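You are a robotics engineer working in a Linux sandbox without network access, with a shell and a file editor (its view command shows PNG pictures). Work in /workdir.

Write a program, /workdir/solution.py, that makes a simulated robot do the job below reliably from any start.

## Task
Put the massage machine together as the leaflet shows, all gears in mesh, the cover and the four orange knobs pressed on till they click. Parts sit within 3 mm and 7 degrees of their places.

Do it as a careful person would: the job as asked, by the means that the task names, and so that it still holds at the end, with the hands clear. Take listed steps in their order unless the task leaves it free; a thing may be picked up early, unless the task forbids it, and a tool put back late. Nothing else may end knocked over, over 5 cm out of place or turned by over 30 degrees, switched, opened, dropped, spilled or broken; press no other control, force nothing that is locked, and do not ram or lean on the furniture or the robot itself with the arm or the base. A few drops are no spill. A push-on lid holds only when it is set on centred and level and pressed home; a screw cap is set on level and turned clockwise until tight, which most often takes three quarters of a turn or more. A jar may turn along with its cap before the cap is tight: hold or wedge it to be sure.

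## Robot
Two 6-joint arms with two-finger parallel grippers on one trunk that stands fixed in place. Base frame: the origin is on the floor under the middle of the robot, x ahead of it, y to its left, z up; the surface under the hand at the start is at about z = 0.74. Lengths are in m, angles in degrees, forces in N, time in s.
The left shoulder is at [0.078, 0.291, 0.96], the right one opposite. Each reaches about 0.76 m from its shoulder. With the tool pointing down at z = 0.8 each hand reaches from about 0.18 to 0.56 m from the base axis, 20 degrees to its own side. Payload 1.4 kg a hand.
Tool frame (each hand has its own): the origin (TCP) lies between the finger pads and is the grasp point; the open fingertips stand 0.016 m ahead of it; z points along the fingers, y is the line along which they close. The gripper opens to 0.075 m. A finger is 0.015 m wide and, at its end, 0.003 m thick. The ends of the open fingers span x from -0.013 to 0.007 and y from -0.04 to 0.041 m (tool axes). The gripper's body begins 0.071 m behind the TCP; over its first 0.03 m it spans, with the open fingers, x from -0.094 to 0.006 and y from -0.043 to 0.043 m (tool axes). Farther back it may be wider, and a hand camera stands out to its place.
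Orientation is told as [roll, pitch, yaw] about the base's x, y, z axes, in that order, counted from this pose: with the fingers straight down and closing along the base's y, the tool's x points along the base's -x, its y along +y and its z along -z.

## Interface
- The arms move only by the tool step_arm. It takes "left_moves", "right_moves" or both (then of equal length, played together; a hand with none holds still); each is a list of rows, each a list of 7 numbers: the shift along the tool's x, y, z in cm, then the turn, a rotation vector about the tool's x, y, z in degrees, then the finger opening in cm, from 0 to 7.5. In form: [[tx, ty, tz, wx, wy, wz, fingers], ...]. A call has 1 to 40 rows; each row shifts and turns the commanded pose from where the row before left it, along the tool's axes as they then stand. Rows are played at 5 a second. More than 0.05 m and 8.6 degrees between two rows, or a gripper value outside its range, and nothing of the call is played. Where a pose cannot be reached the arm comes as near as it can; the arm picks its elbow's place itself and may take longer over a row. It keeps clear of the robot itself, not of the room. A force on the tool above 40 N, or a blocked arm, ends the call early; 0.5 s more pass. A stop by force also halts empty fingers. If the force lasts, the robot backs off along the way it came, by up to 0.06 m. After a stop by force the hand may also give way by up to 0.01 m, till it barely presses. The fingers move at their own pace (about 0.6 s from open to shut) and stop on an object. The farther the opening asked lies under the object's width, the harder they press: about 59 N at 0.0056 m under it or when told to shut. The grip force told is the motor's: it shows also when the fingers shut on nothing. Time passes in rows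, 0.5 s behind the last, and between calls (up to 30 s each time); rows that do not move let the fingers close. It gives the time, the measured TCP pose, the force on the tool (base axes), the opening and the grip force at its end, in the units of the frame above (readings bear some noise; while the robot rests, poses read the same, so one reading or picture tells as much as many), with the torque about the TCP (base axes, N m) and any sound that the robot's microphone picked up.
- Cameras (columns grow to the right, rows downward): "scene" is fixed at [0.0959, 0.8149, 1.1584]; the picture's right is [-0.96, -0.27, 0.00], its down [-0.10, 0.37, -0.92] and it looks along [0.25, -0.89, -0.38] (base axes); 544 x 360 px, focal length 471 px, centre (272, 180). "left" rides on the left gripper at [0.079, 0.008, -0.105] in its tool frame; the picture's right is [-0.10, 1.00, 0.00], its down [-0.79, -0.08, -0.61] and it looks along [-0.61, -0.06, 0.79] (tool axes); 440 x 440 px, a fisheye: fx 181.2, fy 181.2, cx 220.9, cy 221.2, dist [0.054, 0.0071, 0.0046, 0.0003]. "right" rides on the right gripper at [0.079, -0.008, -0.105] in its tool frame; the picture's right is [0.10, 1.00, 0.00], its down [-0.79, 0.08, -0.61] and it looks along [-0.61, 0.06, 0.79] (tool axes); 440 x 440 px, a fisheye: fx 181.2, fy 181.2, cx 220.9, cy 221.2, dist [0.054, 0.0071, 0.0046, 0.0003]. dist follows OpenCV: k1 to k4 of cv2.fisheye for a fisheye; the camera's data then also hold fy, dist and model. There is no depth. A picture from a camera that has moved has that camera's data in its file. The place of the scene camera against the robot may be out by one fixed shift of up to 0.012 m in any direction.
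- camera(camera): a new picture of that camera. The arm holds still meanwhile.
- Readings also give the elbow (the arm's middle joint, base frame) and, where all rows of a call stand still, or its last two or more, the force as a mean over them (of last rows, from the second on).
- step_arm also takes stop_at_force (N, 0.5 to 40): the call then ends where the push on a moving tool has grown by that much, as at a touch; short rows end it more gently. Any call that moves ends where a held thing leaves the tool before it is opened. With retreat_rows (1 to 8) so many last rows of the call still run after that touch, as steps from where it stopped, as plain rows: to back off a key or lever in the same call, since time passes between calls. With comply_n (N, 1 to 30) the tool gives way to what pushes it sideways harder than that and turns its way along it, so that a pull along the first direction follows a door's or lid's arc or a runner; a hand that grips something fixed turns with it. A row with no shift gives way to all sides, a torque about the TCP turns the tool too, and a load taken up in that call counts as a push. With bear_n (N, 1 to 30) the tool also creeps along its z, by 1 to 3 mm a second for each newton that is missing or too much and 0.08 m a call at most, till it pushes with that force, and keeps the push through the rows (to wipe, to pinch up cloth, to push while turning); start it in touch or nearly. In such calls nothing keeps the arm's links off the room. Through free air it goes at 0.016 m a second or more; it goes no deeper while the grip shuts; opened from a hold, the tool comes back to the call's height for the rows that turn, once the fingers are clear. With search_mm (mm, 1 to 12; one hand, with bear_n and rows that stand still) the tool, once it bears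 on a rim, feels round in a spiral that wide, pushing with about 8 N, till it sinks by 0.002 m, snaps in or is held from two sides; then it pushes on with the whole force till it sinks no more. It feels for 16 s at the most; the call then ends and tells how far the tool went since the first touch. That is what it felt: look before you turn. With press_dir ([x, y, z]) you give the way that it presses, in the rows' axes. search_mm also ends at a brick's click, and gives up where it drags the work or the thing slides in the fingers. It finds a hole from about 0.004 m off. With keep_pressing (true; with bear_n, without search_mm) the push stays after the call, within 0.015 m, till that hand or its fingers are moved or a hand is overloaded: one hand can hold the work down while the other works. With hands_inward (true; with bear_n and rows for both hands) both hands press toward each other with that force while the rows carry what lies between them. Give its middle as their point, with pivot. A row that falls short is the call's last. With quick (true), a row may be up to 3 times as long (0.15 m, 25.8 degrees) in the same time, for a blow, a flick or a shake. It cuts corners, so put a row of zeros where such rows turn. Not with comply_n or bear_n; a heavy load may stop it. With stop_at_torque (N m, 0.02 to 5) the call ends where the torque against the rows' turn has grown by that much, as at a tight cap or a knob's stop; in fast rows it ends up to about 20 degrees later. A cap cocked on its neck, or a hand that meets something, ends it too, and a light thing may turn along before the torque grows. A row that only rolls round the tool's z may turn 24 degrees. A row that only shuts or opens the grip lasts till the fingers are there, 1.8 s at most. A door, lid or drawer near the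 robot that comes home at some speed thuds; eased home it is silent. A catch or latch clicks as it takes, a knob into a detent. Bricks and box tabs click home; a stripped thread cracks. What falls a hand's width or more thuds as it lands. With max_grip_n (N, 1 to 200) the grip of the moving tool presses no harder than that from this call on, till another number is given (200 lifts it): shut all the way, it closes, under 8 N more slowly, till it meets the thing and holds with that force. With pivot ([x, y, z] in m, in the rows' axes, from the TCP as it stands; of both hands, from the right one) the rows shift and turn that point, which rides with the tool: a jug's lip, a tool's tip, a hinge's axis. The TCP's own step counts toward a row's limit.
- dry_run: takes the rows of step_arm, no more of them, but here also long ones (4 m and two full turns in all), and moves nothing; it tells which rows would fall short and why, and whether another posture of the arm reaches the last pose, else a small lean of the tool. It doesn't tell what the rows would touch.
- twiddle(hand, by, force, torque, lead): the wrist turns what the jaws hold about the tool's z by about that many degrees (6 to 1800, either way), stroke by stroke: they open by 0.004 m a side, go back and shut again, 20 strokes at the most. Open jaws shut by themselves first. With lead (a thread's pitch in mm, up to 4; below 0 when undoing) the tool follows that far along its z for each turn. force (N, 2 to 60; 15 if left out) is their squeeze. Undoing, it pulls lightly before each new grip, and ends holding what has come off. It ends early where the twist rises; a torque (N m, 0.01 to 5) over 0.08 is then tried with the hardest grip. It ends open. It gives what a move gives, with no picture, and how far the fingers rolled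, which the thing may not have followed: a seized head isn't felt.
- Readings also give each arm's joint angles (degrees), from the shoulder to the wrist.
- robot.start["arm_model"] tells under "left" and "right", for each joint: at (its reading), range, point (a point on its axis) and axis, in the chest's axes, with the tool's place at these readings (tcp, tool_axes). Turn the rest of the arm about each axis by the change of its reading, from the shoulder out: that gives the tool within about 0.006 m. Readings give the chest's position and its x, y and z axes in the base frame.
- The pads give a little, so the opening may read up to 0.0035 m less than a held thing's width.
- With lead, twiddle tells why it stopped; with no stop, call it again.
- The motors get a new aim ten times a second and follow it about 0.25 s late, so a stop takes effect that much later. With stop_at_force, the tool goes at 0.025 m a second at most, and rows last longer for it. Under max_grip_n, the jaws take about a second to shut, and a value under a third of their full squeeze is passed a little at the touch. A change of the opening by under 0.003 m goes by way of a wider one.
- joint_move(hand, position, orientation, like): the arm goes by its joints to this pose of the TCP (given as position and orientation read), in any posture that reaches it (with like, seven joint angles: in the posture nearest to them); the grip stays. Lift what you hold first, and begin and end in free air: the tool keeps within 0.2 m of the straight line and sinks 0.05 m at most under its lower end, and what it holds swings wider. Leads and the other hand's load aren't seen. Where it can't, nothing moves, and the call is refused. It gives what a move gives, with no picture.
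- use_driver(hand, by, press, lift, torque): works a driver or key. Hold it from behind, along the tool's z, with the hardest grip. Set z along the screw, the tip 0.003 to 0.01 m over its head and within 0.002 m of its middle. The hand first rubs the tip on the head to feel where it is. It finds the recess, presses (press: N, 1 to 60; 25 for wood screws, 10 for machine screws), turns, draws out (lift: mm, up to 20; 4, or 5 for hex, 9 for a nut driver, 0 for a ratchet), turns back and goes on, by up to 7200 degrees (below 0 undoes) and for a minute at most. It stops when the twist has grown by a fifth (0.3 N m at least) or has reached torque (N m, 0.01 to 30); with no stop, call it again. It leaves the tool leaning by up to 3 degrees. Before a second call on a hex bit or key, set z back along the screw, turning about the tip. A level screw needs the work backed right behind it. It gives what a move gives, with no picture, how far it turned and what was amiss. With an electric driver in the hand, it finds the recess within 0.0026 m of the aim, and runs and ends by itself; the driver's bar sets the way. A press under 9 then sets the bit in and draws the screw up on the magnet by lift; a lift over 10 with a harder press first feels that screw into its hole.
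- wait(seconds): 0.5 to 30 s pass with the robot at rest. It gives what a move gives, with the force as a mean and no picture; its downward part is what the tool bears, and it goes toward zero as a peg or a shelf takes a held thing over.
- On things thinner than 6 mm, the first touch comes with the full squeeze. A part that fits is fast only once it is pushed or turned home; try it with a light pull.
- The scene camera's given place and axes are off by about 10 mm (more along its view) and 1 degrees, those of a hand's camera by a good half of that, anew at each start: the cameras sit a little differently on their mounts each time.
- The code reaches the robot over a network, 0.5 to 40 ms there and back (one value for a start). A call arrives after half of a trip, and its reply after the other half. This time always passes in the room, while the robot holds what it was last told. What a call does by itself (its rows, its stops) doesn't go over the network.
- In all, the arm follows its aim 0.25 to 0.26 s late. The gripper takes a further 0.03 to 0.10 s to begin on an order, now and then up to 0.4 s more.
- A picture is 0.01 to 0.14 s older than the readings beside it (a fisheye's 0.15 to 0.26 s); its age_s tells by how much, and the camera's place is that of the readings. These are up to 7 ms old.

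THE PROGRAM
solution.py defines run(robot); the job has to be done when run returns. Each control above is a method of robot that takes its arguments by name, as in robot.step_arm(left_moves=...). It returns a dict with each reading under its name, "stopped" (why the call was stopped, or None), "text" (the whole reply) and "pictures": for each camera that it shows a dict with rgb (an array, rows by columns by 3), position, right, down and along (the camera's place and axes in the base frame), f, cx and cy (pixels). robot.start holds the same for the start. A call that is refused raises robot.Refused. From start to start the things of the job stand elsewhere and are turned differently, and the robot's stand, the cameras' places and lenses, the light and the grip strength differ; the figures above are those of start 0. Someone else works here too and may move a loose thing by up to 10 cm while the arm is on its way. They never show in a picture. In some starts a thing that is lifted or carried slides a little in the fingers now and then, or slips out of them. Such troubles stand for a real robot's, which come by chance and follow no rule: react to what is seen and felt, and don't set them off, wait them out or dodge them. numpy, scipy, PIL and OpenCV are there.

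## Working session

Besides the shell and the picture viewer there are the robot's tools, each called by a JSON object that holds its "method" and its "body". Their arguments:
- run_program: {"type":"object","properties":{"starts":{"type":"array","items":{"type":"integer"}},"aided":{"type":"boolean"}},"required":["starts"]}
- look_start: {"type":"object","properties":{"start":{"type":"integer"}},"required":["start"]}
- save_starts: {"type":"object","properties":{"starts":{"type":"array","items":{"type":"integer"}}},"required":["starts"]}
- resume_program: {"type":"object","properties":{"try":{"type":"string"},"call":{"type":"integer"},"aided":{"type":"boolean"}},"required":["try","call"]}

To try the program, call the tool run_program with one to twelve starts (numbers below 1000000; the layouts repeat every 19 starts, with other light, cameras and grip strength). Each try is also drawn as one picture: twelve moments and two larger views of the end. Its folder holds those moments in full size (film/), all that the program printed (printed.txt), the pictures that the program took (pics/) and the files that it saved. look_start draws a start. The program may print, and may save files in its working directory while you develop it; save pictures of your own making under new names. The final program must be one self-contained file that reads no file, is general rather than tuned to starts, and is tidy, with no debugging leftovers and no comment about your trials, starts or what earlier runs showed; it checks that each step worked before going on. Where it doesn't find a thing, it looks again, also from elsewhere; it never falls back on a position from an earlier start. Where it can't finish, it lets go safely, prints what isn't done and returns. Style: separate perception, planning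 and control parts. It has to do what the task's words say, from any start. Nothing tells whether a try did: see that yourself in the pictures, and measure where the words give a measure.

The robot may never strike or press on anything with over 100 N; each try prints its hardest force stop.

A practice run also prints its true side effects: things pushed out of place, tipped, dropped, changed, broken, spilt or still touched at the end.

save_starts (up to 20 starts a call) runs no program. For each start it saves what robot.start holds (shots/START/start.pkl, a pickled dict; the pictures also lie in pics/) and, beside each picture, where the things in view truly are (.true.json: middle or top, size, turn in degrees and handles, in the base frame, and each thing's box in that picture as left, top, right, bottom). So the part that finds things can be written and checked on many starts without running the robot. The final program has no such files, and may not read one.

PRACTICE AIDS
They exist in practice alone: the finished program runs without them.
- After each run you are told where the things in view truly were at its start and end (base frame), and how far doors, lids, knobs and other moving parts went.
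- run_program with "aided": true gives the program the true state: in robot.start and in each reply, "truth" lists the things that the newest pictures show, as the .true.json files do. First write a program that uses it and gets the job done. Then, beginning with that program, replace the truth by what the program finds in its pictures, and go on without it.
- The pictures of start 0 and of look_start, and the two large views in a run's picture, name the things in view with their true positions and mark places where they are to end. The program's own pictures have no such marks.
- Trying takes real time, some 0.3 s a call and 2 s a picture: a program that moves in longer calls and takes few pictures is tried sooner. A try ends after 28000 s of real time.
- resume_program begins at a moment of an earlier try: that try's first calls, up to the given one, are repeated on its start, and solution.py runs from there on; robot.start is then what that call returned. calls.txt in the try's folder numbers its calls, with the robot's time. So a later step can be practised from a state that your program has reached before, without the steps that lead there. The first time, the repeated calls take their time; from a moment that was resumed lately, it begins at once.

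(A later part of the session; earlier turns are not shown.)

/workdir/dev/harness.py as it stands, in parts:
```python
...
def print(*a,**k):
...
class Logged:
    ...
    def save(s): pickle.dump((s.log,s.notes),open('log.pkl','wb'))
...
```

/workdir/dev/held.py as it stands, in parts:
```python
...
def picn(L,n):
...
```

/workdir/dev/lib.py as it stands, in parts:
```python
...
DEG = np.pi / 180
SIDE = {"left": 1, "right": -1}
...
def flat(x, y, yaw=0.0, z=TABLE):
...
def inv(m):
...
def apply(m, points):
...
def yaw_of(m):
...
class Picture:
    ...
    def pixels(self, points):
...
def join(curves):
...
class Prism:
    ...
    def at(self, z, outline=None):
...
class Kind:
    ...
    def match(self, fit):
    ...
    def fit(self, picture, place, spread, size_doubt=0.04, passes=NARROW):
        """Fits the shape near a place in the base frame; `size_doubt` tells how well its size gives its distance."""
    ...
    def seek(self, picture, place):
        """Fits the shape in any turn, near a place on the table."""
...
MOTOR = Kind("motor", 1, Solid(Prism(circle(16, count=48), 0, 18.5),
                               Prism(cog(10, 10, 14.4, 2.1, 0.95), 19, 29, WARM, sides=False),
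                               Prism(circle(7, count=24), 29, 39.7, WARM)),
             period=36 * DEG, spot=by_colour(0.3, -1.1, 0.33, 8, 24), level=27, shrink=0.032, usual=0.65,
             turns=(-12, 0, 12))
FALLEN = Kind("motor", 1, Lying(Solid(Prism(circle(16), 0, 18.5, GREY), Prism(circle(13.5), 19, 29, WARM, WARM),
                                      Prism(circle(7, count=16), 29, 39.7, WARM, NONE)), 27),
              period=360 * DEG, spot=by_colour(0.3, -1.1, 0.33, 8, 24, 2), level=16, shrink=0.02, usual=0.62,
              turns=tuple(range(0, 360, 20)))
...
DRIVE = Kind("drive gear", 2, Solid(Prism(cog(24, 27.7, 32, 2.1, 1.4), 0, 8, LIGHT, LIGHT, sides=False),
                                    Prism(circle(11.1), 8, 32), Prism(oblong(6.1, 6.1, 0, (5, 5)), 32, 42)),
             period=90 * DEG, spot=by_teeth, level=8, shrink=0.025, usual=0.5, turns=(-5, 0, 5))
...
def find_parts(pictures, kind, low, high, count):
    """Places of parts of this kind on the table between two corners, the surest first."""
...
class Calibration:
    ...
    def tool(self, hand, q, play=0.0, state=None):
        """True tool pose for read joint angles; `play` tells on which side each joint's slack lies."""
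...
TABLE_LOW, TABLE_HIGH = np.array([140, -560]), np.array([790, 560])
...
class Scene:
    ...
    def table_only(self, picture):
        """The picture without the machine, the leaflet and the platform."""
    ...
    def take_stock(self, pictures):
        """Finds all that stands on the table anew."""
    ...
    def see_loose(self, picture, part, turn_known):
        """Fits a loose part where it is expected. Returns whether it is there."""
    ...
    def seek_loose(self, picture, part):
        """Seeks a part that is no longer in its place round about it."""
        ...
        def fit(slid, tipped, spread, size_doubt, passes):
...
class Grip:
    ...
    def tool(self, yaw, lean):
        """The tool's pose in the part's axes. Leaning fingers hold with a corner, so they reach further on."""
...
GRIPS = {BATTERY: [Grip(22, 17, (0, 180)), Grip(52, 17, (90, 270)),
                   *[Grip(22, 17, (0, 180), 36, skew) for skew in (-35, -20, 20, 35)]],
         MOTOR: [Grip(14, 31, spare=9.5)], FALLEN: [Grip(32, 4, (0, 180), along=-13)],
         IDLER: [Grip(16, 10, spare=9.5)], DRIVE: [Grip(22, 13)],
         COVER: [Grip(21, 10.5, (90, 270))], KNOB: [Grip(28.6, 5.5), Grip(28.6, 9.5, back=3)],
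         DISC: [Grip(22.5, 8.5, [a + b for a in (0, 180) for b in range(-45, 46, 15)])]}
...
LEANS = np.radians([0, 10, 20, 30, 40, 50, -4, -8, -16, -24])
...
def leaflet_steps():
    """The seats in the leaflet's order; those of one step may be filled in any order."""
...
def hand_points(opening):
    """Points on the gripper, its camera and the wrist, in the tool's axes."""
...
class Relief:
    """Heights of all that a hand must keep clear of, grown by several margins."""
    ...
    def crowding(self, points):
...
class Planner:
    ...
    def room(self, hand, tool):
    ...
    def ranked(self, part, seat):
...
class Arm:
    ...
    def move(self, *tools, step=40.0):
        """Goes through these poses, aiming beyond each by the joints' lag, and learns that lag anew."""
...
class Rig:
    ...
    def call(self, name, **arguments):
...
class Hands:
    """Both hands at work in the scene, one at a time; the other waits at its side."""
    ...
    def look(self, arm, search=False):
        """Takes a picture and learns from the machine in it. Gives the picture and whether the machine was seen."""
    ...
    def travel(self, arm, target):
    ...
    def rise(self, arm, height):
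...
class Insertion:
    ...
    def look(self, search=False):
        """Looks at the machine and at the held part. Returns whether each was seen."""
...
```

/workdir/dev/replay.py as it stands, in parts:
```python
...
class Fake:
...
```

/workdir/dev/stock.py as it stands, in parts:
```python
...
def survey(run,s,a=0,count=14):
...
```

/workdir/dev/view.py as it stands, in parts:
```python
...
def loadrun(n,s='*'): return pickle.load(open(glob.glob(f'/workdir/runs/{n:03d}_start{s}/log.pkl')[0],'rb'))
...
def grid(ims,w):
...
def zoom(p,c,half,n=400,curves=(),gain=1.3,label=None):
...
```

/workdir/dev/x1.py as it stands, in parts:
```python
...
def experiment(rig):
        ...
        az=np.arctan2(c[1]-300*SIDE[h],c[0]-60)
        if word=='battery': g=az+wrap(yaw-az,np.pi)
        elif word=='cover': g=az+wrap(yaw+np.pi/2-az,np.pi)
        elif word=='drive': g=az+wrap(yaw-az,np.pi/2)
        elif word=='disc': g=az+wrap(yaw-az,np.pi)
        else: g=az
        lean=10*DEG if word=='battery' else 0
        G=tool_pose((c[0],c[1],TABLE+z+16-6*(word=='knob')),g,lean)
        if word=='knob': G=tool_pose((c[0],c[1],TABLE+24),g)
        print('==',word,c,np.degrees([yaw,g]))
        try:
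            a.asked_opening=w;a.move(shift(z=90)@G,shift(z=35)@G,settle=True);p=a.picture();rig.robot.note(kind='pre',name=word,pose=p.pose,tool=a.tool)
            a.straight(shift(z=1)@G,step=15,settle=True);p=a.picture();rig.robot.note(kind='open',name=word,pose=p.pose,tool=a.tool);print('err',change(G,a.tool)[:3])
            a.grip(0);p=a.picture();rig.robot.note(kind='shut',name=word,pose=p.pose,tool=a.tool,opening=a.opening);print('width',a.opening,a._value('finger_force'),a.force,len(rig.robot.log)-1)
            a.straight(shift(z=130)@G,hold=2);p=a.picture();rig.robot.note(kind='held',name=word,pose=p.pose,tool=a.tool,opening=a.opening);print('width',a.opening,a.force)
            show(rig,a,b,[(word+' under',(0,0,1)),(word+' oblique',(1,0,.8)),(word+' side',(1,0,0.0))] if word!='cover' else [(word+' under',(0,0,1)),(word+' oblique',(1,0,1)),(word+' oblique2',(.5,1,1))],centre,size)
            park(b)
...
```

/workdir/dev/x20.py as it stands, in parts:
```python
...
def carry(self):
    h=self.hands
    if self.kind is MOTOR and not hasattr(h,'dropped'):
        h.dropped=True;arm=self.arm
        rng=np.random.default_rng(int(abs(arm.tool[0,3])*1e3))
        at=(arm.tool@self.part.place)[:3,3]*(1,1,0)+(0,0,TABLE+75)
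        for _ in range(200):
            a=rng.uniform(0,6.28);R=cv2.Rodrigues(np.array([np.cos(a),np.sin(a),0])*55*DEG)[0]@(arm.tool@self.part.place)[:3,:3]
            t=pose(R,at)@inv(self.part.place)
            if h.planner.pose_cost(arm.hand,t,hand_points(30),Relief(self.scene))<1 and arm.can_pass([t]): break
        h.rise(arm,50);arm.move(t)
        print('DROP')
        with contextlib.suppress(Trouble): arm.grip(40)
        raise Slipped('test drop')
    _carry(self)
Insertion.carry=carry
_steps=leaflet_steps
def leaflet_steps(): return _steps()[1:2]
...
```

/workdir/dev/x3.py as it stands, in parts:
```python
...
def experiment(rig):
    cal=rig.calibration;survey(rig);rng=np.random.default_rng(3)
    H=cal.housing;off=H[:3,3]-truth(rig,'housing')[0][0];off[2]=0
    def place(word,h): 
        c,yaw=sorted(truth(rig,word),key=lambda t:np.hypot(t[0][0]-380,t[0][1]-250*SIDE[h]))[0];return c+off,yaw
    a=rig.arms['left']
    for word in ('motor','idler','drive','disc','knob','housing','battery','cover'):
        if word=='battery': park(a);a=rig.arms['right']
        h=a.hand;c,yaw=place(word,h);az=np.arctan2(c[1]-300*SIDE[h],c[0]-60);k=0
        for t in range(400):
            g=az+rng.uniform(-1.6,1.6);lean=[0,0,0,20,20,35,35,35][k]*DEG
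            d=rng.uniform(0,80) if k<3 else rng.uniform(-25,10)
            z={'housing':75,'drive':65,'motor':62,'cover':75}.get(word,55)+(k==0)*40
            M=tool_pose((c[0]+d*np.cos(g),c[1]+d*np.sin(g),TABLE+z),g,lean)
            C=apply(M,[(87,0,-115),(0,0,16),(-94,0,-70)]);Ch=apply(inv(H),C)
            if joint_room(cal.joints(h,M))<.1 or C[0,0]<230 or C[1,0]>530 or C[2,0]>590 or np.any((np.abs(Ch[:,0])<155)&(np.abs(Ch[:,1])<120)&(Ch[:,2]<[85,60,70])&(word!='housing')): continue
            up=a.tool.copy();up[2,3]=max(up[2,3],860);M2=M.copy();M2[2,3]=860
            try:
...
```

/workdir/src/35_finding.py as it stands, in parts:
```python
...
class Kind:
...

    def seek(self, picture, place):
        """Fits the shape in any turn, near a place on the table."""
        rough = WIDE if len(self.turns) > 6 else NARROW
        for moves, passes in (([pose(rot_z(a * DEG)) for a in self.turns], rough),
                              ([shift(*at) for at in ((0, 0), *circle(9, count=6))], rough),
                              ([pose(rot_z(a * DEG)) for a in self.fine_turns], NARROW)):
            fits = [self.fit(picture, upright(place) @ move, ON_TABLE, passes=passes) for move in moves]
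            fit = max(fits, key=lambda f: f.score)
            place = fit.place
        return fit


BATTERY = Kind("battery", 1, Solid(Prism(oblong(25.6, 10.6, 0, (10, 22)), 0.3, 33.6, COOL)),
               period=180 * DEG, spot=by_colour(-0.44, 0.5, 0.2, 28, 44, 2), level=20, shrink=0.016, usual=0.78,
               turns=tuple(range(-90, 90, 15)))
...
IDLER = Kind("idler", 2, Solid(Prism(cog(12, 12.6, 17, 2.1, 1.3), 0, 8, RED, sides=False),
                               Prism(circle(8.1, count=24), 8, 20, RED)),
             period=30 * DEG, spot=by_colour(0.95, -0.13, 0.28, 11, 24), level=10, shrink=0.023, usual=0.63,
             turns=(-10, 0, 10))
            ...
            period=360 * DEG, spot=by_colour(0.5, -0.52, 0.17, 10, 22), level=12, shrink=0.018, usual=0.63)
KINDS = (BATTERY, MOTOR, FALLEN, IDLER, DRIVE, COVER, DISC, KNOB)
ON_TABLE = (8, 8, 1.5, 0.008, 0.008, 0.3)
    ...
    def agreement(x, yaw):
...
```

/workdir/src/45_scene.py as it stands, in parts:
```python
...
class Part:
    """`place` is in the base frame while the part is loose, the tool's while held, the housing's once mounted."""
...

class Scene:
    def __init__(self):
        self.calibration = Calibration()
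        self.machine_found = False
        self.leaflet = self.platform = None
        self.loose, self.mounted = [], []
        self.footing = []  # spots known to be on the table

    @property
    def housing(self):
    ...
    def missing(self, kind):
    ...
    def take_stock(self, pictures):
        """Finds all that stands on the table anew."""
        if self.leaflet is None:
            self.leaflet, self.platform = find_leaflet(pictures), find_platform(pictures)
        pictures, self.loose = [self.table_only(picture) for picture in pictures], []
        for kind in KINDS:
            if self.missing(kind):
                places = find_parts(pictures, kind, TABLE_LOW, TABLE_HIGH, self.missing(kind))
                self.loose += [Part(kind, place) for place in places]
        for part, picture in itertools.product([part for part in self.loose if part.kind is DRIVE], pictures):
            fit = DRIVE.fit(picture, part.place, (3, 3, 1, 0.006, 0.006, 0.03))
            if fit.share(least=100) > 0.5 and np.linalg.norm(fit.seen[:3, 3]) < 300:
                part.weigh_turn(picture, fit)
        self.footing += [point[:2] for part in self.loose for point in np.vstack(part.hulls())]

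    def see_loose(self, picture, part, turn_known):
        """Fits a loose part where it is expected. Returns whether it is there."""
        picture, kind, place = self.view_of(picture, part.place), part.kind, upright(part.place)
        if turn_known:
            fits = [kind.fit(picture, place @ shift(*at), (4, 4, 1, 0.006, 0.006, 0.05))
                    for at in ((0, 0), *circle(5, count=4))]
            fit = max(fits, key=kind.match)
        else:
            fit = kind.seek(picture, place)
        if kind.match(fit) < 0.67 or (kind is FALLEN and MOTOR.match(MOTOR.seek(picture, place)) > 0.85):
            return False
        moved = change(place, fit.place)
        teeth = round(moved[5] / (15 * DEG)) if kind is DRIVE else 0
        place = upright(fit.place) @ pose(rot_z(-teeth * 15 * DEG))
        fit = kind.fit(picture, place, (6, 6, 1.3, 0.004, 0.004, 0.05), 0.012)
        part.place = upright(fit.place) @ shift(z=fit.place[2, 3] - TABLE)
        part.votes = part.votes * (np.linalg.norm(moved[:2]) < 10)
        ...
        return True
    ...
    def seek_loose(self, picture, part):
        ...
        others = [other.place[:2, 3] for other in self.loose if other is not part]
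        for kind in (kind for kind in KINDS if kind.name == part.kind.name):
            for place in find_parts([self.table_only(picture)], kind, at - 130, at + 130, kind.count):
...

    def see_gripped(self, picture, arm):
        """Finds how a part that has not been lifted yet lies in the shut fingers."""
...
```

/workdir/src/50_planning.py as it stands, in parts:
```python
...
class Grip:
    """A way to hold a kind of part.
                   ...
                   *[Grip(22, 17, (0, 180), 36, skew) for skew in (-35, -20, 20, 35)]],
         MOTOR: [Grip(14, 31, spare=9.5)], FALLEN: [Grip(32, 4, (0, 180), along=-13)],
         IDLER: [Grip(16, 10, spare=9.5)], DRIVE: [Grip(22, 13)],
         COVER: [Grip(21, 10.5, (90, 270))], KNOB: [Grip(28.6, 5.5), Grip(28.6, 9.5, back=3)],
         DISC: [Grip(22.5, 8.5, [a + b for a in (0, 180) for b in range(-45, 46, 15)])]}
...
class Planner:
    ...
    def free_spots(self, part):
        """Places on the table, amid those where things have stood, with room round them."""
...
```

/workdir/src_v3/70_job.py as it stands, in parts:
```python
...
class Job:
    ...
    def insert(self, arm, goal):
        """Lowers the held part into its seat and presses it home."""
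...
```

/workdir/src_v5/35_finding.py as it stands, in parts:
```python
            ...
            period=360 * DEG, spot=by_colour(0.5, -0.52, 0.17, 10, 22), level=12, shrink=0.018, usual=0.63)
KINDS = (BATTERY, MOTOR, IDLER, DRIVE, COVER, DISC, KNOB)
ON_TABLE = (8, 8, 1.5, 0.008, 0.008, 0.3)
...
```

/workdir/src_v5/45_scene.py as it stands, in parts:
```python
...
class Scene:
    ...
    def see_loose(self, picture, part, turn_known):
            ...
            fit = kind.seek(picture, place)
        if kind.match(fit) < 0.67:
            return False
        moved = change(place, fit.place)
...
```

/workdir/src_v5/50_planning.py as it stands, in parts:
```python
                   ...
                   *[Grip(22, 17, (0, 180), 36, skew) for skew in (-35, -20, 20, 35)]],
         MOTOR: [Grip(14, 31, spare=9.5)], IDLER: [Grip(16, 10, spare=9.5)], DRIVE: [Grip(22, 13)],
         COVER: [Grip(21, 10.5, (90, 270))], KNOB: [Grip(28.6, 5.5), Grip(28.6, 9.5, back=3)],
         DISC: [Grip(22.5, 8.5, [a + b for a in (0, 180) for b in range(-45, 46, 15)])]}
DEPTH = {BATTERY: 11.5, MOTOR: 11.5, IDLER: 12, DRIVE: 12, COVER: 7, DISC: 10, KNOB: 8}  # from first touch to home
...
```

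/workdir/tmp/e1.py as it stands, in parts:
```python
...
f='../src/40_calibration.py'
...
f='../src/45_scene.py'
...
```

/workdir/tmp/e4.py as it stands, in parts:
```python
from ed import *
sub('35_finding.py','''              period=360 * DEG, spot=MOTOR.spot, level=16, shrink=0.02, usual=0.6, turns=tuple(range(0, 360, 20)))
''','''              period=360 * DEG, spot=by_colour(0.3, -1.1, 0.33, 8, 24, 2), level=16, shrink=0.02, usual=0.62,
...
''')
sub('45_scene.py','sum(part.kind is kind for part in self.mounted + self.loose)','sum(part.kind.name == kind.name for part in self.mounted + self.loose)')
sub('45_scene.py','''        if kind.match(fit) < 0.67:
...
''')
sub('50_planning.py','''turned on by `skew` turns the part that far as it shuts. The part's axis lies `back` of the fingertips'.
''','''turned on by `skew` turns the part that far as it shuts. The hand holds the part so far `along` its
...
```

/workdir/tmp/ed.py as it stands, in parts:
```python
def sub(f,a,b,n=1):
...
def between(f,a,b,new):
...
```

```bash
cd /workdir/tmp && export OMP_NUM_THREADS=1 && cat > f5.py <<'E'
import sys;sys.path.insert(0,'/workdir/dev')
from stock import *
from replay import Fake
def state(run,s,call):
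    L,N=loadrun(run,s);r=Fake(L);sc=Scene();pl=Planner(sc);h=Hands(r,sc,pl);P=[]
    for i,(name,k,reply) in enumerate(L[:call+1]):
        if not i: continue
        r.i=i
        if name=='camera':
            arm=h.arms[k['camera']];p,seen=h.look(arm,True);P.append(p)
        else: h.rig.call(name)
    sc.take_stock(P[-15:-1]);return sc,pl,p,L
if __name__=='__main__':
  ims=[]
  for s,c in ((3,75),(4,75),(5,78),(10,76)):
    sc,pl,p,L=state(26,s,c)
    m=[q for q in sc.loose if q.kind.name=='motor'][0]
    print(s,sc.see_loose(p,m,False),sc.seek_loose(p,m),m.kind is FALLEN,m.place[:3,3],yaw_of(m.place)/DEG)
    seen=inv(p.pose)@m.place;ims.append(zoom(p,p.pixels(m.place[:3,3]),110,300,[apply(seen,m.kind.solid(inv(seen)[:3,3])[0])],label=s))
    plans=pl.ranked(m,leaflet_steps()[1][0]);print(len(plans))
    for q in plans[:2]: print(q.cost,q.hand,q.lean/DEG,q.heading/DEG)
    rel=Relief(sc,m);g=GRIPS[m.kind][0]
    for y in g.yaws[:2]: print([rel.crowding(apply(m.place@g.tool(y,l),hand_points(g.wide))) for l in LEANS],[[int(pl.room(h,m.place@g.tool(y,l))/DEG) for l in LEANS] for h in SIDE])
  save(grid(ims,4))
E
python f5.py
```

```text
3 False True False [425.99  91.54 740.  ] -6.046541464064999Traceback (most recent call last):
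  File "/workdir/tmp/f5.py", line 19, in <module>
    seen=inv(p.pose)@m.place;ims.append(zoom(p,p.pixels(m.place[:3,3]),110,300,[apply(seen,m.kind.solid(inv(seen)[:3,3])[0])],label=s))
                                        ~~~~^^^^^^^^^^^^^^^^^^^^^^^^^^^^^^^^^^^^^^^^^^^^^^^^^^^^^^^^^^^^^^^^^^^^^^^^^^^^^^^^^^^^^^^^^^
  File "/workdir/dev/view.py", line 25, in zoom
    im=np.clip(cv2.warpAffine(p.raw,A,(n,n),flags=cv2.INTER_CUBIC)*float(gain),0,255).astype(np.uint8)
                              ^^^^^
AttributeError: 'Picture' object has no attribute 'raw'
```

View /workdir/tmp/a.png

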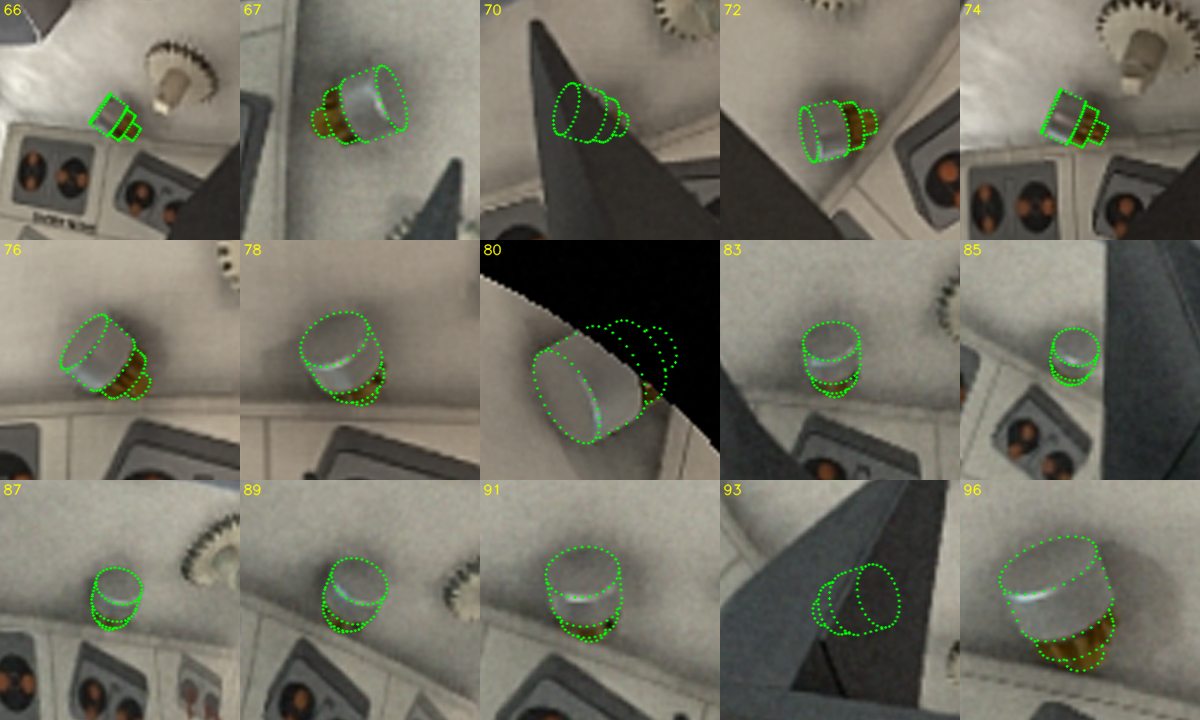

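```bash
cd /workdir/tmp && export OMP_NUM_THREADS=1 && cat > f6.py <<'E'
import sys;sys.path.insert(0,'/workdir/dev')
from stock import *
def scores(sc,P,kind):
    pictures=[sc.table_only(p) for p in P]
    pl=find_parts(pictures,kind,TABLE_LOW,TABLE_HIGH,1)
    if not pl: return 'none'
    F=[kind.fit(p,pl[0],(3,3,1,.006,.006,.08)) for p in pictures]
    return '%.2f'%(sum(f.found.sum() for f in F)/sum(f.count for f in F)/kind.usual)
def close(run,s):
    L,N=loadrun(run,s);o=[]
    import re
    for m in re.finditer(r'#(\d+) loose \w+ \[\s*([-\d.]+)\s+([-\d.]+)\s*\] \S+ true-est \[([^\]]*)\]',open(f'/workdir/runs/{run:03d}_start{s}/dev.txt').read()):
        n=[n for n in N if n['call']==int(m[1])][0];at=np.array([float(m[2]),float(m[3])])
        if not any(k=='motor' and np.linalg.norm(pl[:2,3]-at)<20 for k,pl in n['loose']): continue
        p=picn(L,n);o.append('%s%.2f/%.2f'%('L' if float(m[4].split()[-1])>45 else 'U',MOTOR.match(MOTOR.seek(p,flat(*at))),FALLEN.match(FALLEN.seek(p,flat(*at)))))
    return ' '.join(o[:7])
def one(a):
    sc,P=survey(*a);return a,scores(sc,P,MOTOR),scores(sc,P,FALLEN),'|',close(*a[:2])
from multiprocessing import Pool
J=[(25,46,66),(25,46,97),(26,3,44),(26,4,44),(26,5,47),(26,8,44),(26,10,43)]+[(int(d.split('/')[-1][:3]),int(d.split('start')[1])) for d in sorted(glob.glob('/workdir/runs/02[45]_start*'))]
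with Pool(2) as p:
    for r in p.imap(one,J): print(*r)
E
time python f6.py
```

```text
(25, 46, 66) none 1.00 | U1.07/0.59 U1.03/0.67 L0.50/0.50
(25, 46, 97) none 0.97 | U1.07/0.59 U1.03/0.67 L0.50/0.50
(26, 3, 44) 0.53 1.01 | U0.84/0.63 U0.91/0.72 L0.53/0.96 L0.59/0.89 L0.54/1.09 L0.63/0.91 L0.57/0.94
(26, 4, 44) 0.62 0.95 | U1.00/0.71 U0.97/0.67 L0.50/0.87 L0.56/0.77 L0.59/0.82 L0.45/1.18 L0.49/0.81
(26, 5, 47) 0.58 1.03 | U0.97/0.59 U0.95/0.57 L0.47/1.02 L0.56/1.00 L0.62/1.01 L0.61/1.10 L0.62/0.84
(26, 8, 44) 0.55 1.01 | U0.97/0.66 U1.06/0.69 L0.46/1.14 L0.50/0.94 L0.60/0.91 U1.03/0.61 U1.01/0.61
(26, 10, 43) 0.64 0.97 | U0.96/0.59 U0.95/0.58 L0.54/0.85 L0.70/0.67 L0.53/0.69 L0.69/1.01 L0.64/0.94
(24, 19) 0.91 0.60 | U1.02/0.63 U1.04/0.73
(24, 20) 0.96 0.79 | U0.95/0.62 U0.99/0.66
(24, 23) 0.92 0.64 | U0.92/0.73 U0.92/0.57
(24, 24) 0.97 0.69 | U0.81/0.64 U0.90/0.64
(24, 26) 0.98 0.62 | U0.89/0.54 U0.85/0.63 U1.02/0.66 U0.98/0.71
(24, 29) 0.96 0.66 | U0.96/0.63 U0.99/0.50
(24, 31) 0.89 0.65 | U0.91/0.67 U0.85/0.62
(24, 32) 0.91 0.66 | U1.06/0.68 U0.08/0.14 U0.14/0.18 U1.14/0.65 U1.05/0.58
(24, 44) 0.76 0.55 | U0.88/0.65 U0.70/0.56
(24, 47) 0.94 0.60 | U0.98/0.58 U0.91/0.62
(24, 49) 0.87 0.56 | 
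(24, 55) 0.97 0.53 | U0.87/0.58 U0.91/0.66
(25, 34) 0.88 0.56 | U0.96/0.65 U0.80/0.59
(25, 35) 0.90 0.61 | U0.98/0.66 U1.01/0.59
(25, 37) 0.76 0.73 | U0.94/0.62 U0.96/0.60
(25, 38) 0.83 0.57 | U0.85/0.57 U0.85/0.67
(25, 40) 0.87 0.59 | U0.78/0.53 U0.49/0.47 U0.98/0.69 U0.99/0.63
(25, 41) 0.56 0.43 | U0.34/0.47 U0.90/0.62 U0.86/0.64 U0.89/0.50 U1.00/0.65 U0.89/0.61
(25, 45) 1.03 0.65 | U1.12/0.60 U1.00/0.62 U1.11/0.70 U1.10/0.63
(25, 46) 1.03 0.68 | U1.07/0.59 U1.03/0.67 L0.50/0.50
(25, 52) 0.86 0.64 | U0.91/0.63 U0.82/0.83
(25, 63) 0.87 0.62 | U0.94/0.62 U0.75/0.48
(25, 66) 1.01 0.61 | U1.10/0.68 U1.05/0.69
(25, 68) 0.87 0.55 | U0.88/0.58 U0.86/0.55
real	2m52.558s
user	5m26.102s
sys	0m2.315s
```

```bash
cd /workdir/tmp && export OMP_NUM_THREADS=1 && cat > e5.py <<'E'
from ed import *
sub('35_finding.py','KINDS = (BATTERY, MOTOR, FALLEN, IDLER','KINDS = (BATTERY, MOTOR, IDLER')
sub('35_finding.py','''    def seek(self, picture, place):
''','''    def agreement(self, pictures, place):
        """How well the shape at this place matches all the pictures together."""
        fits = [self.fit(picture, place, (3, 3, 1, 0.006, 0.006, 0.08)) for picture in pictures]
        return sum(fit.found.sum() for fit in fits) / max(sum(fit.count for fit in fits), 40) / self.usual

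    def seek(self, picture, place):
''')
sub('45_scene.py','''        if kind.match(fit) < 0.67 or (kind is FALLEN and MOTOR.match(MOTOR.seek(picture, place)) > 0.85):
''','''        if kind.match(fit) < 0.67:
''')
sub('45_scene.py','''class Scene:
''','''def parts_in_view(pictures, kind, low, high, count):
    """The parts of this kind between two corners of the table; a motor may also lie on its side."""
    if kind not in (MOTOR, FALLEN):
        return [Part(kind, place) for place in find_parts(pictures, kind, low, high, count)]
    parts = [Part(guise, place) for guise in (MOTOR, FALLEN) for place in find_parts(pictures, guise, low, high, 1)]
    return sorted(parts, key=lambda part: 0.15 * (part.kind is FALLEN) - part.kind.agreement(pictures, part.place))[:1]


class Scene:
''')
sub('45_scene.py','''                places = find_parts(pictures, kind, TABLE_LOW, TABLE_HIGH, self.missing(kind))
                self.loose += [Part(kind, place) for place in places]
''','''                self.loose += parts_in_view(pictures, kind, TABLE_LOW, TABLE_HIGH, self.missing(kind))
''')
between('45_scene.py','''        for kind in (kind for kind in KINDS if kind.name''','''    def see_gripped''','''        for found in parts_in_view([self.table_only(picture)], part.kind, at - 130, at + 130, part.kind.count):
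            if all(np.linalg.norm(found.place[:2, 3] - other) > 25 for other in others):
                part.kind, part.place, part.votes = found.kind, found.place, found.votes
                return True
        return False

''')
E
python e5.py; cd ..; ./build.sh dev/x20.py; cd tmp; sed -i "s/    seen=inv(p.pose)@m.place;ims/    p.raw=np.clip(p.rgb,0,255).astype(np.uint8);seen=inv(p.pose)@m.place;ims/; s/print(s,sc.see_loose/print(s,m.kind is FALLEN,sc.see_loose/" f5.py; python f5.py
```

```text
3 True True True True [426.76  92.64 740.  ] 174.16664172983027
0
[inf, inf, inf, inf, inf, inf, inf, inf, inf, inf] [[-35, -37, -40, -43, -57, -57, -34, -33, -32, -31], [-8, -57, -57, -57, -57, -57, -7, -6, -4, -3]]
[inf, inf, inf, inf, inf, inf, inf, inf, inf, inf] [[42, 58, 70, 59, 48, 40, 35, 28, -57, -57], [-57, -57, 10, 31, 43, 46, -57, -57, -57, -57]]
4 True True True True [ 523.17 -167.75  740.  ] -163.5707712089592
3
0.10911268725681467 right 40.0 16.42922879104079
1.0438687413665149 right 29.999999999999996 16.42922879104079
[0, 0.3, inf, inf, inf, inf, 0, 0, 0, 0] [[-57, -57, -57, -57, -57, -57, -57, -57, -57, -57], [-61, -61, -57, -57, -57, -57, -61, -61, -61, -61]]
[0, 0, 0, 0, 0, inf, 0.3, 0.3, inf, inf] [[-57, -57, -57, -57, -57, -57, -57, -57, -57, -57], [-57, 35, 55, 71, 65, 55, -57, -57, -57, -57]]
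5 True True True True [521.15 139.32 740.  ] 138.45439665907887
0
[inf, inf, inf, inf, inf, inf, inf, inf, inf, inf] [[-40, -42, -57, -57, -57, -57, -40, -39, -39, -39], [-57, -57, -57, -57, -57, -57, -57, -57, -57, -57]]
[inf, inf, inf, inf, inf, inf, inf, inf, inf, inf] [[-57, 30, 51, 66, 70, 61, -57, -57, -57, -57], [-57, -57, -57, -57, -57, -57, -57, -57, -57, -57]]
10 True False True True [575.12 -67.96 740.  ] -152.8830636114624
0
[inf, inf, inf, inf, inf, inf, inf, inf, inf, inf] [[-57, -57, -57, -57, -57, -57, -57, -57, -57, -57], [-57, -57, -57, -57, -57, -57, -57, -57, -57, -57]]
[inf, inf, inf, inf, inf, inf, inf, inf, inf, inf] [[-57, -57, -57, -57, -57, -57, -57, -57, -57, -57], [-57, -57, 2, 38, 56, 66, -57, -57, -57, -57]]
```

View /workdir/tmp/a.png

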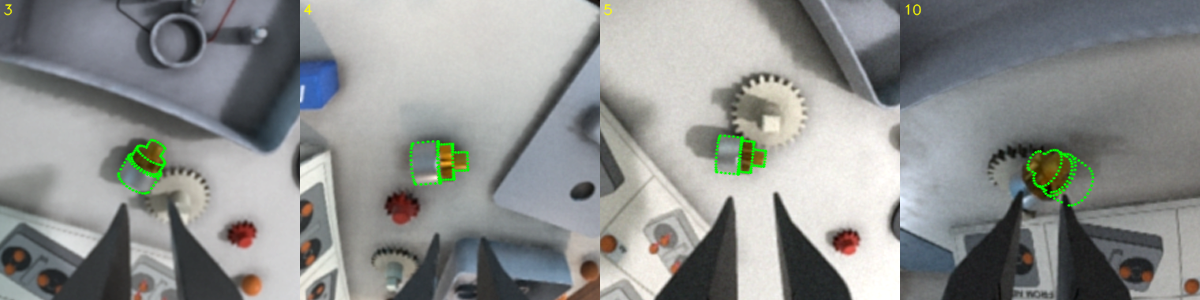

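```bash
cd /workdir/tmp && export OMP_NUM_THREADS=1 && cat > e6.py <<'E'
from ed import *
sub('50_planning.py','''         MOTOR: [Grip(14, 31, spare=9.5)], FALLEN: [Grip(32, 4, (0, 180), along=-13)],
         IDLER: [Grip(16, 10, spare=9.5)], DRIVE: [Grip(22, 13)],
''','''         MOTOR: [Grip(14, 31, spare=9.5)], IDLER: [Grip(16, 10, spare=9.5)], DRIVE: [Grip(22, 13)],
         FALLEN: [Grip(32, 4, (0, 180), along=-13), Grip(32, 10, (0, 180), 10, along=-13)],
''')
sub('../dev/x20.py','TABLE+75','TABLE+24')
sub('../dev/x20.py','*55*DEG','*62*DEG')
sub('../dev/x20.py','range(200)','range(400)')
sub('../dev/x20.py','h.rise(arm,50);arm.move(t)','h.travel(arm,t)')
sub('../dev/x20.py',"""        for _ in range(400):
""","""        spots=h.planner.free_spots(self.part)
        for _ in range(400):
            at[:2]=spots[rng.integers(len(spots))]
""")
sub('../dev/x20.py',"""_steps=leaflet_steps""","""SETBACKS=3
_steps=leaflet_steps""")
E
python e6.py; cd ..; ./build.sh dev/x20.py; cd tmp; python f5.py | grep -v "^\["
```

```text
3 True True True True [426.76  92.64 740.  ] 174.16664172983027
44
3.6327434699503094 left 0.0 354.16664172983025
3.6784360829183154 left 10.0 354.16664172983025
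4 True True True True [ 523.17 -167.75  740.  ] -163.5707712089592
3
0.10911268725681467 right 40.0 16.42922879104079
1.0438687413665149 right 29.999999999999996 16.42922879104079
5 True True True True [521.15 139.32 740.  ] 138.45439665907887
6
3.4981029727763504 left 10.0 318.4543966590789
3.645692612968006 left 10.0 318.4543966590789
10 True False True True [575.12 -67.96 740.  ] -152.8830636114624
0
```

{"method": "run_program", "body": {"starts": [0,3,5,11,13,16], "aided": true}}

```text
start 0: the program ran to its end; ended at 269 s after 129 calls; force stops 0; side effects: none; picture: runs/027_start0/film.png
truly, at the start (base frame, m): machine housing middle [0.361, 0.04, 0.765], turned -90.0 degrees; gear motor middle [0.522, -0.121, 0.76], turned 42.0 degrees; battery pack middle [0.498, -0.191, 0.757], turned 132.0 degrees; idler gear middle [0.561, 0.234, 0.75], turned -72.0 degrees; drive gear middle [0.439, 0.347, 0.761], turned -103.0 degrees; kneading disc middle [0.424, 0.213, 0.751], turned -93.0 degrees; idler gear middle [0.688, -0.163, 0.75], turned -63.0 degrees; drive gear middle [0.517, 0.023, 0.761], turned -70.0 degrees; kneading disc middle [0.294, 0.31, 0.751], turned 76.0 degrees; massage knob middle [0.233, 0.223, 0.753], turned 96.0 degrees; massage knob middle [0.247, 0.153, 0.753], turned 87.0 degrees; massage knob middle [0.216, -0.078, 0.753], turned 108.0 degrees; massage knob middle [0.428, -0.14, 0.753], turned 3.0 degrees; machine cover middle [0.303, -0.236, 0.752], turned 100.0 degrees; machine leaflet middle [0.71, 0.09, 0.873], turned -92.0 degrees
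truly, at the end (base frame, m): machine housing middle [0.361, 0.04, 0.765], turned -90.0 degrees; gear motor middle [0.388, 0.055, 0.767], turned 1.0 degrees; battery pack middle [0.498, -0.191, 0.757], turned 132.0 degrees; idler gear middle [0.561, 0.234, 0.75], turned -72.0 degrees; drive gear middle [0.439, 0.347, 0.761], turned -103.0 degrees; kneading disc middle [0.424, 0.213, 0.751], turned -93.0 degrees; idler gear middle [0.688, -0.163, 0.75], turned -63.0 degrees; drive gear middle [0.517, 0.023, 0.761], turned -70.0 degrees; kneading disc middle [0.294, 0.31, 0.751], turned 76.0 degrees; massage knob middle [0.233, 0.223, 0.753], turned 96.0 degrees; massage knob middle [0.247, 0.153, 0.753], turned 87.0 degrees; massage knob middle [0.216, -0.078, 0.753], turned 108.0 degrees; massage knob middle [0.428, -0.14, 0.753], turned 3.0 degrees; machine cover middle [0.303, -0.236, 0.752], turned 100.0 degrees; green plug middle [0.459, -0.624, 0.748], turned 1.0 degrees; black plug middle [0.543, -0.626, 0.748], turned 1.0 degrees

start 3: the program ran to its end; ended at 262 s after 138 calls; force stops 0; side effects: none; picture: runs/027_start3/film.png
truly, at the start (base frame, m): machine housing middle [0.312, 0.049, 0.765], turned -88.0 degrees; gear motor middle [0.435, 0.051, 0.76], turned -83.0 degrees; battery pack middle [0.544, -0.244, 0.757], turned -5.0 degrees; idler gear middle [0.474, 0.216, 0.75], turned -73.0 degrees; drive gear middle [0.463, 0.127, 0.761], turned -75.0 degrees; kneading disc middle [0.352, 0.252, 0.751], turned -90.0 degrees; idler gear middle [0.445, -0.233, 0.75], turned -77.0 degrees; drive gear middle [0.458, -0.144, 0.761], turned -114.0 degrees; kneading disc middle [0.225, 0.304, 0.751], turned -17.0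 degrees; massage knob middle [0.537, 0.279, 0.753], turned -67.0 degrees; massage knob middle [0.179, 0.14, 0.753], turned 106.0 degrees; massage knob middle [0.206, 0.213, 0.753], turned 65.0 degrees; massage knob middle [0.188, -0.021, 0.753], turned 20.0 degrees; machine cover middle [0.267, -0.185, 0.752], turned 4.0 degrees; machine leaflet middle [0.642, 0.023, 0.873], turned -84.0 degrees
truly, at the end (base frame, m): machine housing middle [0.312, 0.049, 0.765], turned -88.0 degrees; gear motor middle [0.339, 0.066, 0.767], turned 1.0 degrees; battery pack middle [0.544, -0.244, 0.757], turned -5.0 degrees; idler gear middle [0.474, 0.216, 0.75], turned -73.0 degrees; drive gear middle [0.463, 0.127, 0.761], turned -75.0 degrees; kneading disc middle [0.356, 0.253, 0.751], turned -92.0 degrees; idler gear middle [0.445, -0.233, 0.75], turned -77.0 degrees; drive gear middle [0.458, -0.144, 0.761], turned -114.0 degrees; kneading disc middle [0.225, 0.304, 0.751], turned -17.0 degrees; massage knob middle [0.537, 0.279, 0.753], turned -67.0 degrees; massage knob middle [0.179, 0.14, 0.753], turned 106.0 degrees; massage knob middle [0.206, 0.213, 0.753], turned 65.0 degrees; massage knob middle [0.188, -0.021, 0.753], turned 20.0 degrees; machine cover middle [0.267, -0.185, 0.752], turned 4.0 degrees; green plug middle [0.409, -0.624, 0.748], turned 1.0 degrees; black plug middle [0.493, -0.626, 0.748], turned 1.0 degrees

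start 5: the program ran to its end; ended at 230 s after 108 calls; force stops 0; side effects: none; picture: runs/027_start5/film.png
truly, at the start (base frame, m): machine housing middle [0.345, 0.038, 0.765], turned -89.0 degrees; gear motor middle [0.556, 0.249, 0.76], turned 15.0 degrees; battery pack middle [0.552, -0.145, 0.757], turned -63.0 degrees; idler gear middle [0.492, 0.287, 0.75], turned -76.0 degrees; drive gear middle [0.49, 0.115, 0.761], turned -37.0 degrees; kneading disc middle [0.395, 0.309, 0.751], turned 100.0 degrees; idler gear middle [0.511, -0.235, 0.75], turned -158.0 degrees; drive gear middle [0.457, -0.121, 0.761], turned 1.0 degrees; kneading disc middle [0.264, 0.22, 0.751], turned -90.0 degrees; massage knob middle [0.22, 0.142, 0.753], turned 160.0 degrees; massage knob middle [0.262, 0.302, 0.753], turned -34.0 degrees; massage knob middle [0.231, 0.079, 0.753], turned -49.0 degrees; massage knob middle [0.382, 0.213, 0.753], turned -113.0 degrees; machine cover middle [0.35, -0.289, 0.752], turned -2.0 degrees
truly, at the end (base frame, m): machine housing middle [0.345, 0.038, 0.765], turned -89.0 degrees; gear motor middle [0.373, 0.054, 0.767], turned 2.0 degrees; battery pack middle [0.552, -0.145, 0.757], turned -63.0 degrees; idler gear middle [0.492, 0.287, 0.75], turned -76.0 degrees; drive gear middle [0.49, 0.115, 0.761], turned -37.0 degrees; kneading disc middle [0.395, 0.309, 0.751], turned 100.0 degrees; idler gear middle [0.511, -0.235, 0.75], turned -158.0 degrees; drive gear middle [0.457, -0.121, 0.761], turned 1.0 degrees; kneading disc middle [0.264, 0.22, 0.751], turned -90.0 degrees; massage knob middle [0.22, 0.142, 0.753], turned 160.0 degrees; massage knob middle [0.262, 0.302, 0.753], turned -34.0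 degrees; massage knob middle [0.231, 0.079, 0.753], turned -49.0 degrees; massage knob middle [0.382, 0.213, 0.753], turned -113.0 degrees; machine cover middle [0.35, -0.289, 0.752], turned -2.0 degrees; green plug middle [0.459, -0.624, 0.748], turned 1.0 degrees; black plug middle [0.543, -0.626, 0.748], turned 1.0 degrees

start 11: the program ran to its end; ended at 199 s after 94 calls; force stops 0; side effects: none; picture: runs/027_start11/film.png
truly, at the start (base frame, m): machine housing middle [0.454, -0.046, 0.765], turned -90.0 degrees; gear motor middle [0.588, -0.023, 0.76], turned -39.0 degrees; battery pack middle [0.723, -0.332, 0.757], turned 137.0 degrees; idler gear middle [0.59, 0.192, 0.75], turned -105.0 degrees; drive gear middle [0.615, 0.108, 0.761], turned -29.0 degrees; kneading disc middle [0.479, 0.175, 0.751], turned -101.0 degrees; idler gear middle [0.619, -0.3, 0.75], turned -91.0 degrees; drive gear middle [0.635, -0.114, 0.761], turned -78.0 degrees; kneading disc middle [0.37, 0.125, 0.751], turned -90.0 degrees; massage knob middle [0.33, 0.018, 0.753], turned 69.0 degrees; massage knob middle [0.317, -0.058, 0.753], turned 122.0 degrees; massage knob middle [0.372, 0.201, 0.753], turned 88.0 degrees; massage knob middle [0.335, -0.13, 0.753], turned 145.0 degrees; machine cover middle [0.46, -0.278, 0.752], turned 9.0 degrees
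truly, at the end (base frame, m): machine housing middle [0.454, -0.046, 0.765], turned -90.0 degrees; gear motor middle [0.482, -0.03, 0.767], turned -35.0 degrees; battery pack middle [0.723, -0.332, 0.757], turned 137.0 degrees; idler gear middle [0.59, 0.192, 0.75], turned -105.0 degrees; drive gear middle [0.615, 0.108, 0.761], turned -29.0 degrees; kneading disc middle [0.479, 0.175, 0.751], turned -101.0 degrees; drive gear middle [0.635, -0.114, 0.761], turned -78.0 degrees; kneading disc middle [0.37, 0.125, 0.751], turned -90.0 degrees; massage knob middle [0.33, 0.018, 0.753], turned 69.0 degrees; massage knob middle [0.317, -0.058, 0.753], turned 122.0 degrees; massage knob middle [0.372, 0.201, 0.753], turned 88.0 degrees; massage knob middle [0.335, -0.13, 0.753], turned 145.0 degrees; machine cover middle [0.46, -0.278, 0.752], turned 9.0 degrees

start 13: the program ran to its end; ended at 223 s after 107 calls; force stops 0; side effects: none; picture: runs/027_start13/film.png
truly, at the start (base frame, m): machine housing middle [0.361, -0.01, 0.765], turned -90.0 degrees; gear motor middle [0.545, 0.192, 0.76], turned 43.0 degrees; battery pack middle [0.494, -0.338, 0.757], turned -88.0 degrees; idler gear middle [0.498, -0.071, 0.75], turned 83.0 degrees; drive gear middle [0.509, 0.093, 0.761], turned -95.0 degrees; kneading disc middle [0.42, 0.329, 0.751], turned 179.0 degrees; idler gear middle [0.595, -0.289, 0.75], turned 113.0 degrees; drive gear middle [0.508, -0.163, 0.761], turned -35.0 degrees; kneading disc middle [0.257, 0.177, 0.751], turned -89.0 degrees; massage knob middle [0.339, 0.301, 0.753], turned -147.0 degrees; massage knob middle [0.382, 0.15, 0.753], turned -13.0 degrees; massage knob middle [0.226, -0.018, 0.753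], turned -35.0 degrees; massage knob middle [0.248, -0.086, 0.753], turned 96.0 degrees; machine cover middle [0.324, -0.217, 0.752], turned -2.0 degrees; machine leaflet middle [0.697, 0.056, 0.873], turned -89.0 degrees
truly, at the end (base frame, m): machine housing middle [0.361, -0.01, 0.765], turned -90.0 degrees; gear motor middle [0.389, 0.005, 0.767], turned 2.0 degrees; battery pack middle [0.494, -0.338, 0.757], turned -88.0 degrees; idler gear middle [0.498, -0.071, 0.75], turned 83.0 degrees; drive gear middle [0.509, 0.093, 0.761], turned -95.0 degrees; kneading disc middle [0.42, 0.329, 0.751], turned 179.0 degrees; idler gear middle [0.595, -0.289, 0.75], turned 113.0 degrees; drive gear middle [0.508, -0.163, 0.761], turned -35.0 degrees; kneading disc middle [0.257, 0.177, 0.751], turned -89.0 degrees; massage knob middle [0.339, 0.301, 0.753], turned -147.0 degrees; massage knob middle [0.382, 0.15, 0.753], turned -13.0 degrees; massage knob middle [0.226, -0.018, 0.753], turned -35.0 degrees; massage knob middle [0.248, -0.086, 0.753], turned 96.0 degrees; machine cover middle [0.324, -0.217, 0.752], turned -2.0 degrees; green plug middle [0.459, -0.674, 0.748], turned 1.0 degrees; black plug middle [0.543, -0.676, 0.748], turned 1.0 degrees

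start 16: the program ran to its end; ended at 207 s after 96 calls; force stops 0; side effects: none; picture: runs/027_start16/film.png
truly, at the start (base frame, m): machine housing middle [0.411, 0.04, 0.765], turned -90.0 degrees; gear motor middle [0.536, 0.139, 0.76], turned 176.0 degrees; battery pack middle [0.541, -0.297, 0.757], turned -73.0 degrees; idler gear middle [0.494, 0.375, 0.75], turned -165.0 degrees; drive gear middle [0.56, -0.045, 0.761], turned 42.0 degrees; kneading disc middle [0.441, 0.261, 0.751], turned -94.0 degrees; idler gear middle [0.607, -0.179, 0.75], turned 37.0 degrees; drive gear middle [0.702, -0.226, 0.761], turned -135.0 degrees; kneading disc middle [0.32, 0.28, 0.751], turned 32.0 degrees; massage knob middle [0.286, 0.14, 0.753], turned 94.0 degrees; massage knob middle [0.276, 0.076, 0.753], turned -10.0 degrees; massage knob middle [0.285, 0.006, 0.753], turned 101.0 degrees; massage knob middle [0.29, -0.046, 0.753], turned 109.0 degrees; machine cover middle [0.384, -0.173, 0.752], turned -2.0 degrees; green plug middle [0.509, -0.624, 0.748], turned 1.0 degrees; black plug middle [0.593, -0.626, 0.748], turned 1.0 degrees
truly, at the end (base frame, m): machine housing middle [0.411, 0.04, 0.765], turned -90.0 degrees; gear motor middle [0.439, 0.055, 0.767], turned 177.0 degrees; battery pack middle [0.541, -0.297, 0.757], turned -73.0 degrees; idler gear middle [0.494, 0.375, 0.75], turned -165.0 degrees; drive gear middle [0.56, -0.045, 0.761], turned 42.0 degrees; kneading disc middle [0.441, 0.261, 0.751], turned -94.0 degrees; idler gear middle [0.607, -0.179, 0.75], turned 37.0 degrees; drive gear middle [0.702, -0.226, 0.761], turned -135.0 degrees; kneading disc middle [0.32, 0.28, 0.751], turned 32.0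 degrees; massage knob middle [0.286, 0.14, 0.753], turned 94.0 degrees; massage knob middle [0.276, 0.076, 0.753], turned -10.0 degrees; massage knob middle [0.285, 0.006, 0.753], turned 101.0 degrees; massage knob middle [0.29, -0.046, 0.753], turned 109.0 degrees; machine cover middle [0.384, -0.173, 0.752], turned -2.0 degrees; green plug middle [0.509, -0.624, 0.748], turned 1.0 degrees; black plug middle [0.593, -0.626, 0.748], turned 1.0 degrees
```

```bash
cd /workdir; for s in 0 3 5 11 13 16; do echo "== $s"; grep -E "KIND|DROP|Trying|Stopped|Error|loose False|PICK" runs/027_start$s/dev.txt | sed -E "s/Trying again, because/>/" | cut -c1-110 | head -14; done
```

```text
== 0
KIND upright [([0.522, -0.121, 0.76], 42.0, 0)] 
#31 t79 PICK motor right lean 0 heading 98 width 14 cost 0.3 
DROP
> test drop.
KIND fallen [([0.63, -0.198, 0.756], -31.0, 91)] 
#73 t182 PICK motor right lean 30 heading 58 width 32 cost 2.9 via table
KIND fallen [([0.489, -0.05, 0.756], 17.0, 91)] raise
#89 t208 PICK motor right lean -24 heading -72 width 32 cost 0.3 via table
KIND upright [([0.484, -0.044, 0.76], 149.0, 0)] 
#105 t233 PICK motor right lean 0 heading 123 width 14 cost 0.3 
== 3
KIND upright [([0.435, 0.051, 0.76], -83.0, 0)] 
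#32 t84 PICK motor left lean 0 heading -13 width 14 cost 0.0 
DROP
> test drop.
KIND fallen [] 
#74 t183 PICK motor left lean 0 heading 91 width 32 cost 2.3 via table
KIND fallen [([0.462, 0.285, 0.756], 111.0, 91)] raise
#92 t204 PICK motor left lean -8 heading 22 width 32 cost 0.0 via table
  #94 loose False [459.1 296. ] 21 true-est [ 0.  -7.1 -3.9 91.4 91. ]
> the motor is not between the fingers.
KIND fallen [([0.462, 0.285, 0.756], 111.0, 91)] raise
#99 t210 PICK motor left lean -8 heading 21 width 32 cost 0.0 via table
KIND upright [([0.462, 0.281, 0.76], 18.0, 0)] 
#118 t238 PICK motor left lean 0 heading 21 width 14 cost 0.0 
== 5
KIND upright [([0.556, 0.249, 0.76], 15.0, 0)] 
#32 t84 PICK motor left lean 0 heading 94 width 14 cost 0.0 
DROP
> test drop.
KIND upright [([0.486, 0.211, 0.76], 19.0, 0)] 
#75 t190 PICK motor left lean 0 heading 20 width 14 cost 0.0 
== 11
KIND upright [([0.588, -0.023, 0.76], -39.0, 0)] 
#31 t79 PICK motor right lean 30 heading 13 width 14 cost 3.0 
DROP
> test drop.
KIND upright [([0.564, -0.039, 0.76], -51.0, 0)] 
#74 t173 PICK motor right lean 20 heading 35 width 14 cost 3.2 
== 13
KIND upright [([0.545, 0.192, 0.76], 43.0, 0)] 
#32 t84 PICK motor left lean 20 heading 8 width 14 cost 1.5 
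  #34 loose False [553.1 194.3] 6 true-est [-80.5  -4.1   0.1  -6.9   0. ]
> the motor is not between the fingers.
  #39 loose False [553.1 194.3] 6 true-est [-80.5  -4.1   0.1  -6.9   0. ]
KIND upright [([0.542, 0.273, 0.76], 35.0, 0)] 
#42 t98 PICK motor left lean 10 heading -16 width 14 cost 0.6 
DROP
> test drop.
KIND upright [([0.551, 0.168, 0.76], 50.0, 0)] 
#84 t193 PICK motor left lean 20 heading 36 width 14 cost 1.5 
== 16
KIND upright [([0.536, 0.139, 0.76], 176.0, 0)] 
#32 t83 PICK motor left lean 0 heading 70 width 14 cost 0.0 
DROP
> test drop.
KIND upright [([0.604, 0.103, 0.76], 174.0, 0)] 
#74 t179 PICK motor left lean 30 heading -2 width 14 cost 2.7 
```

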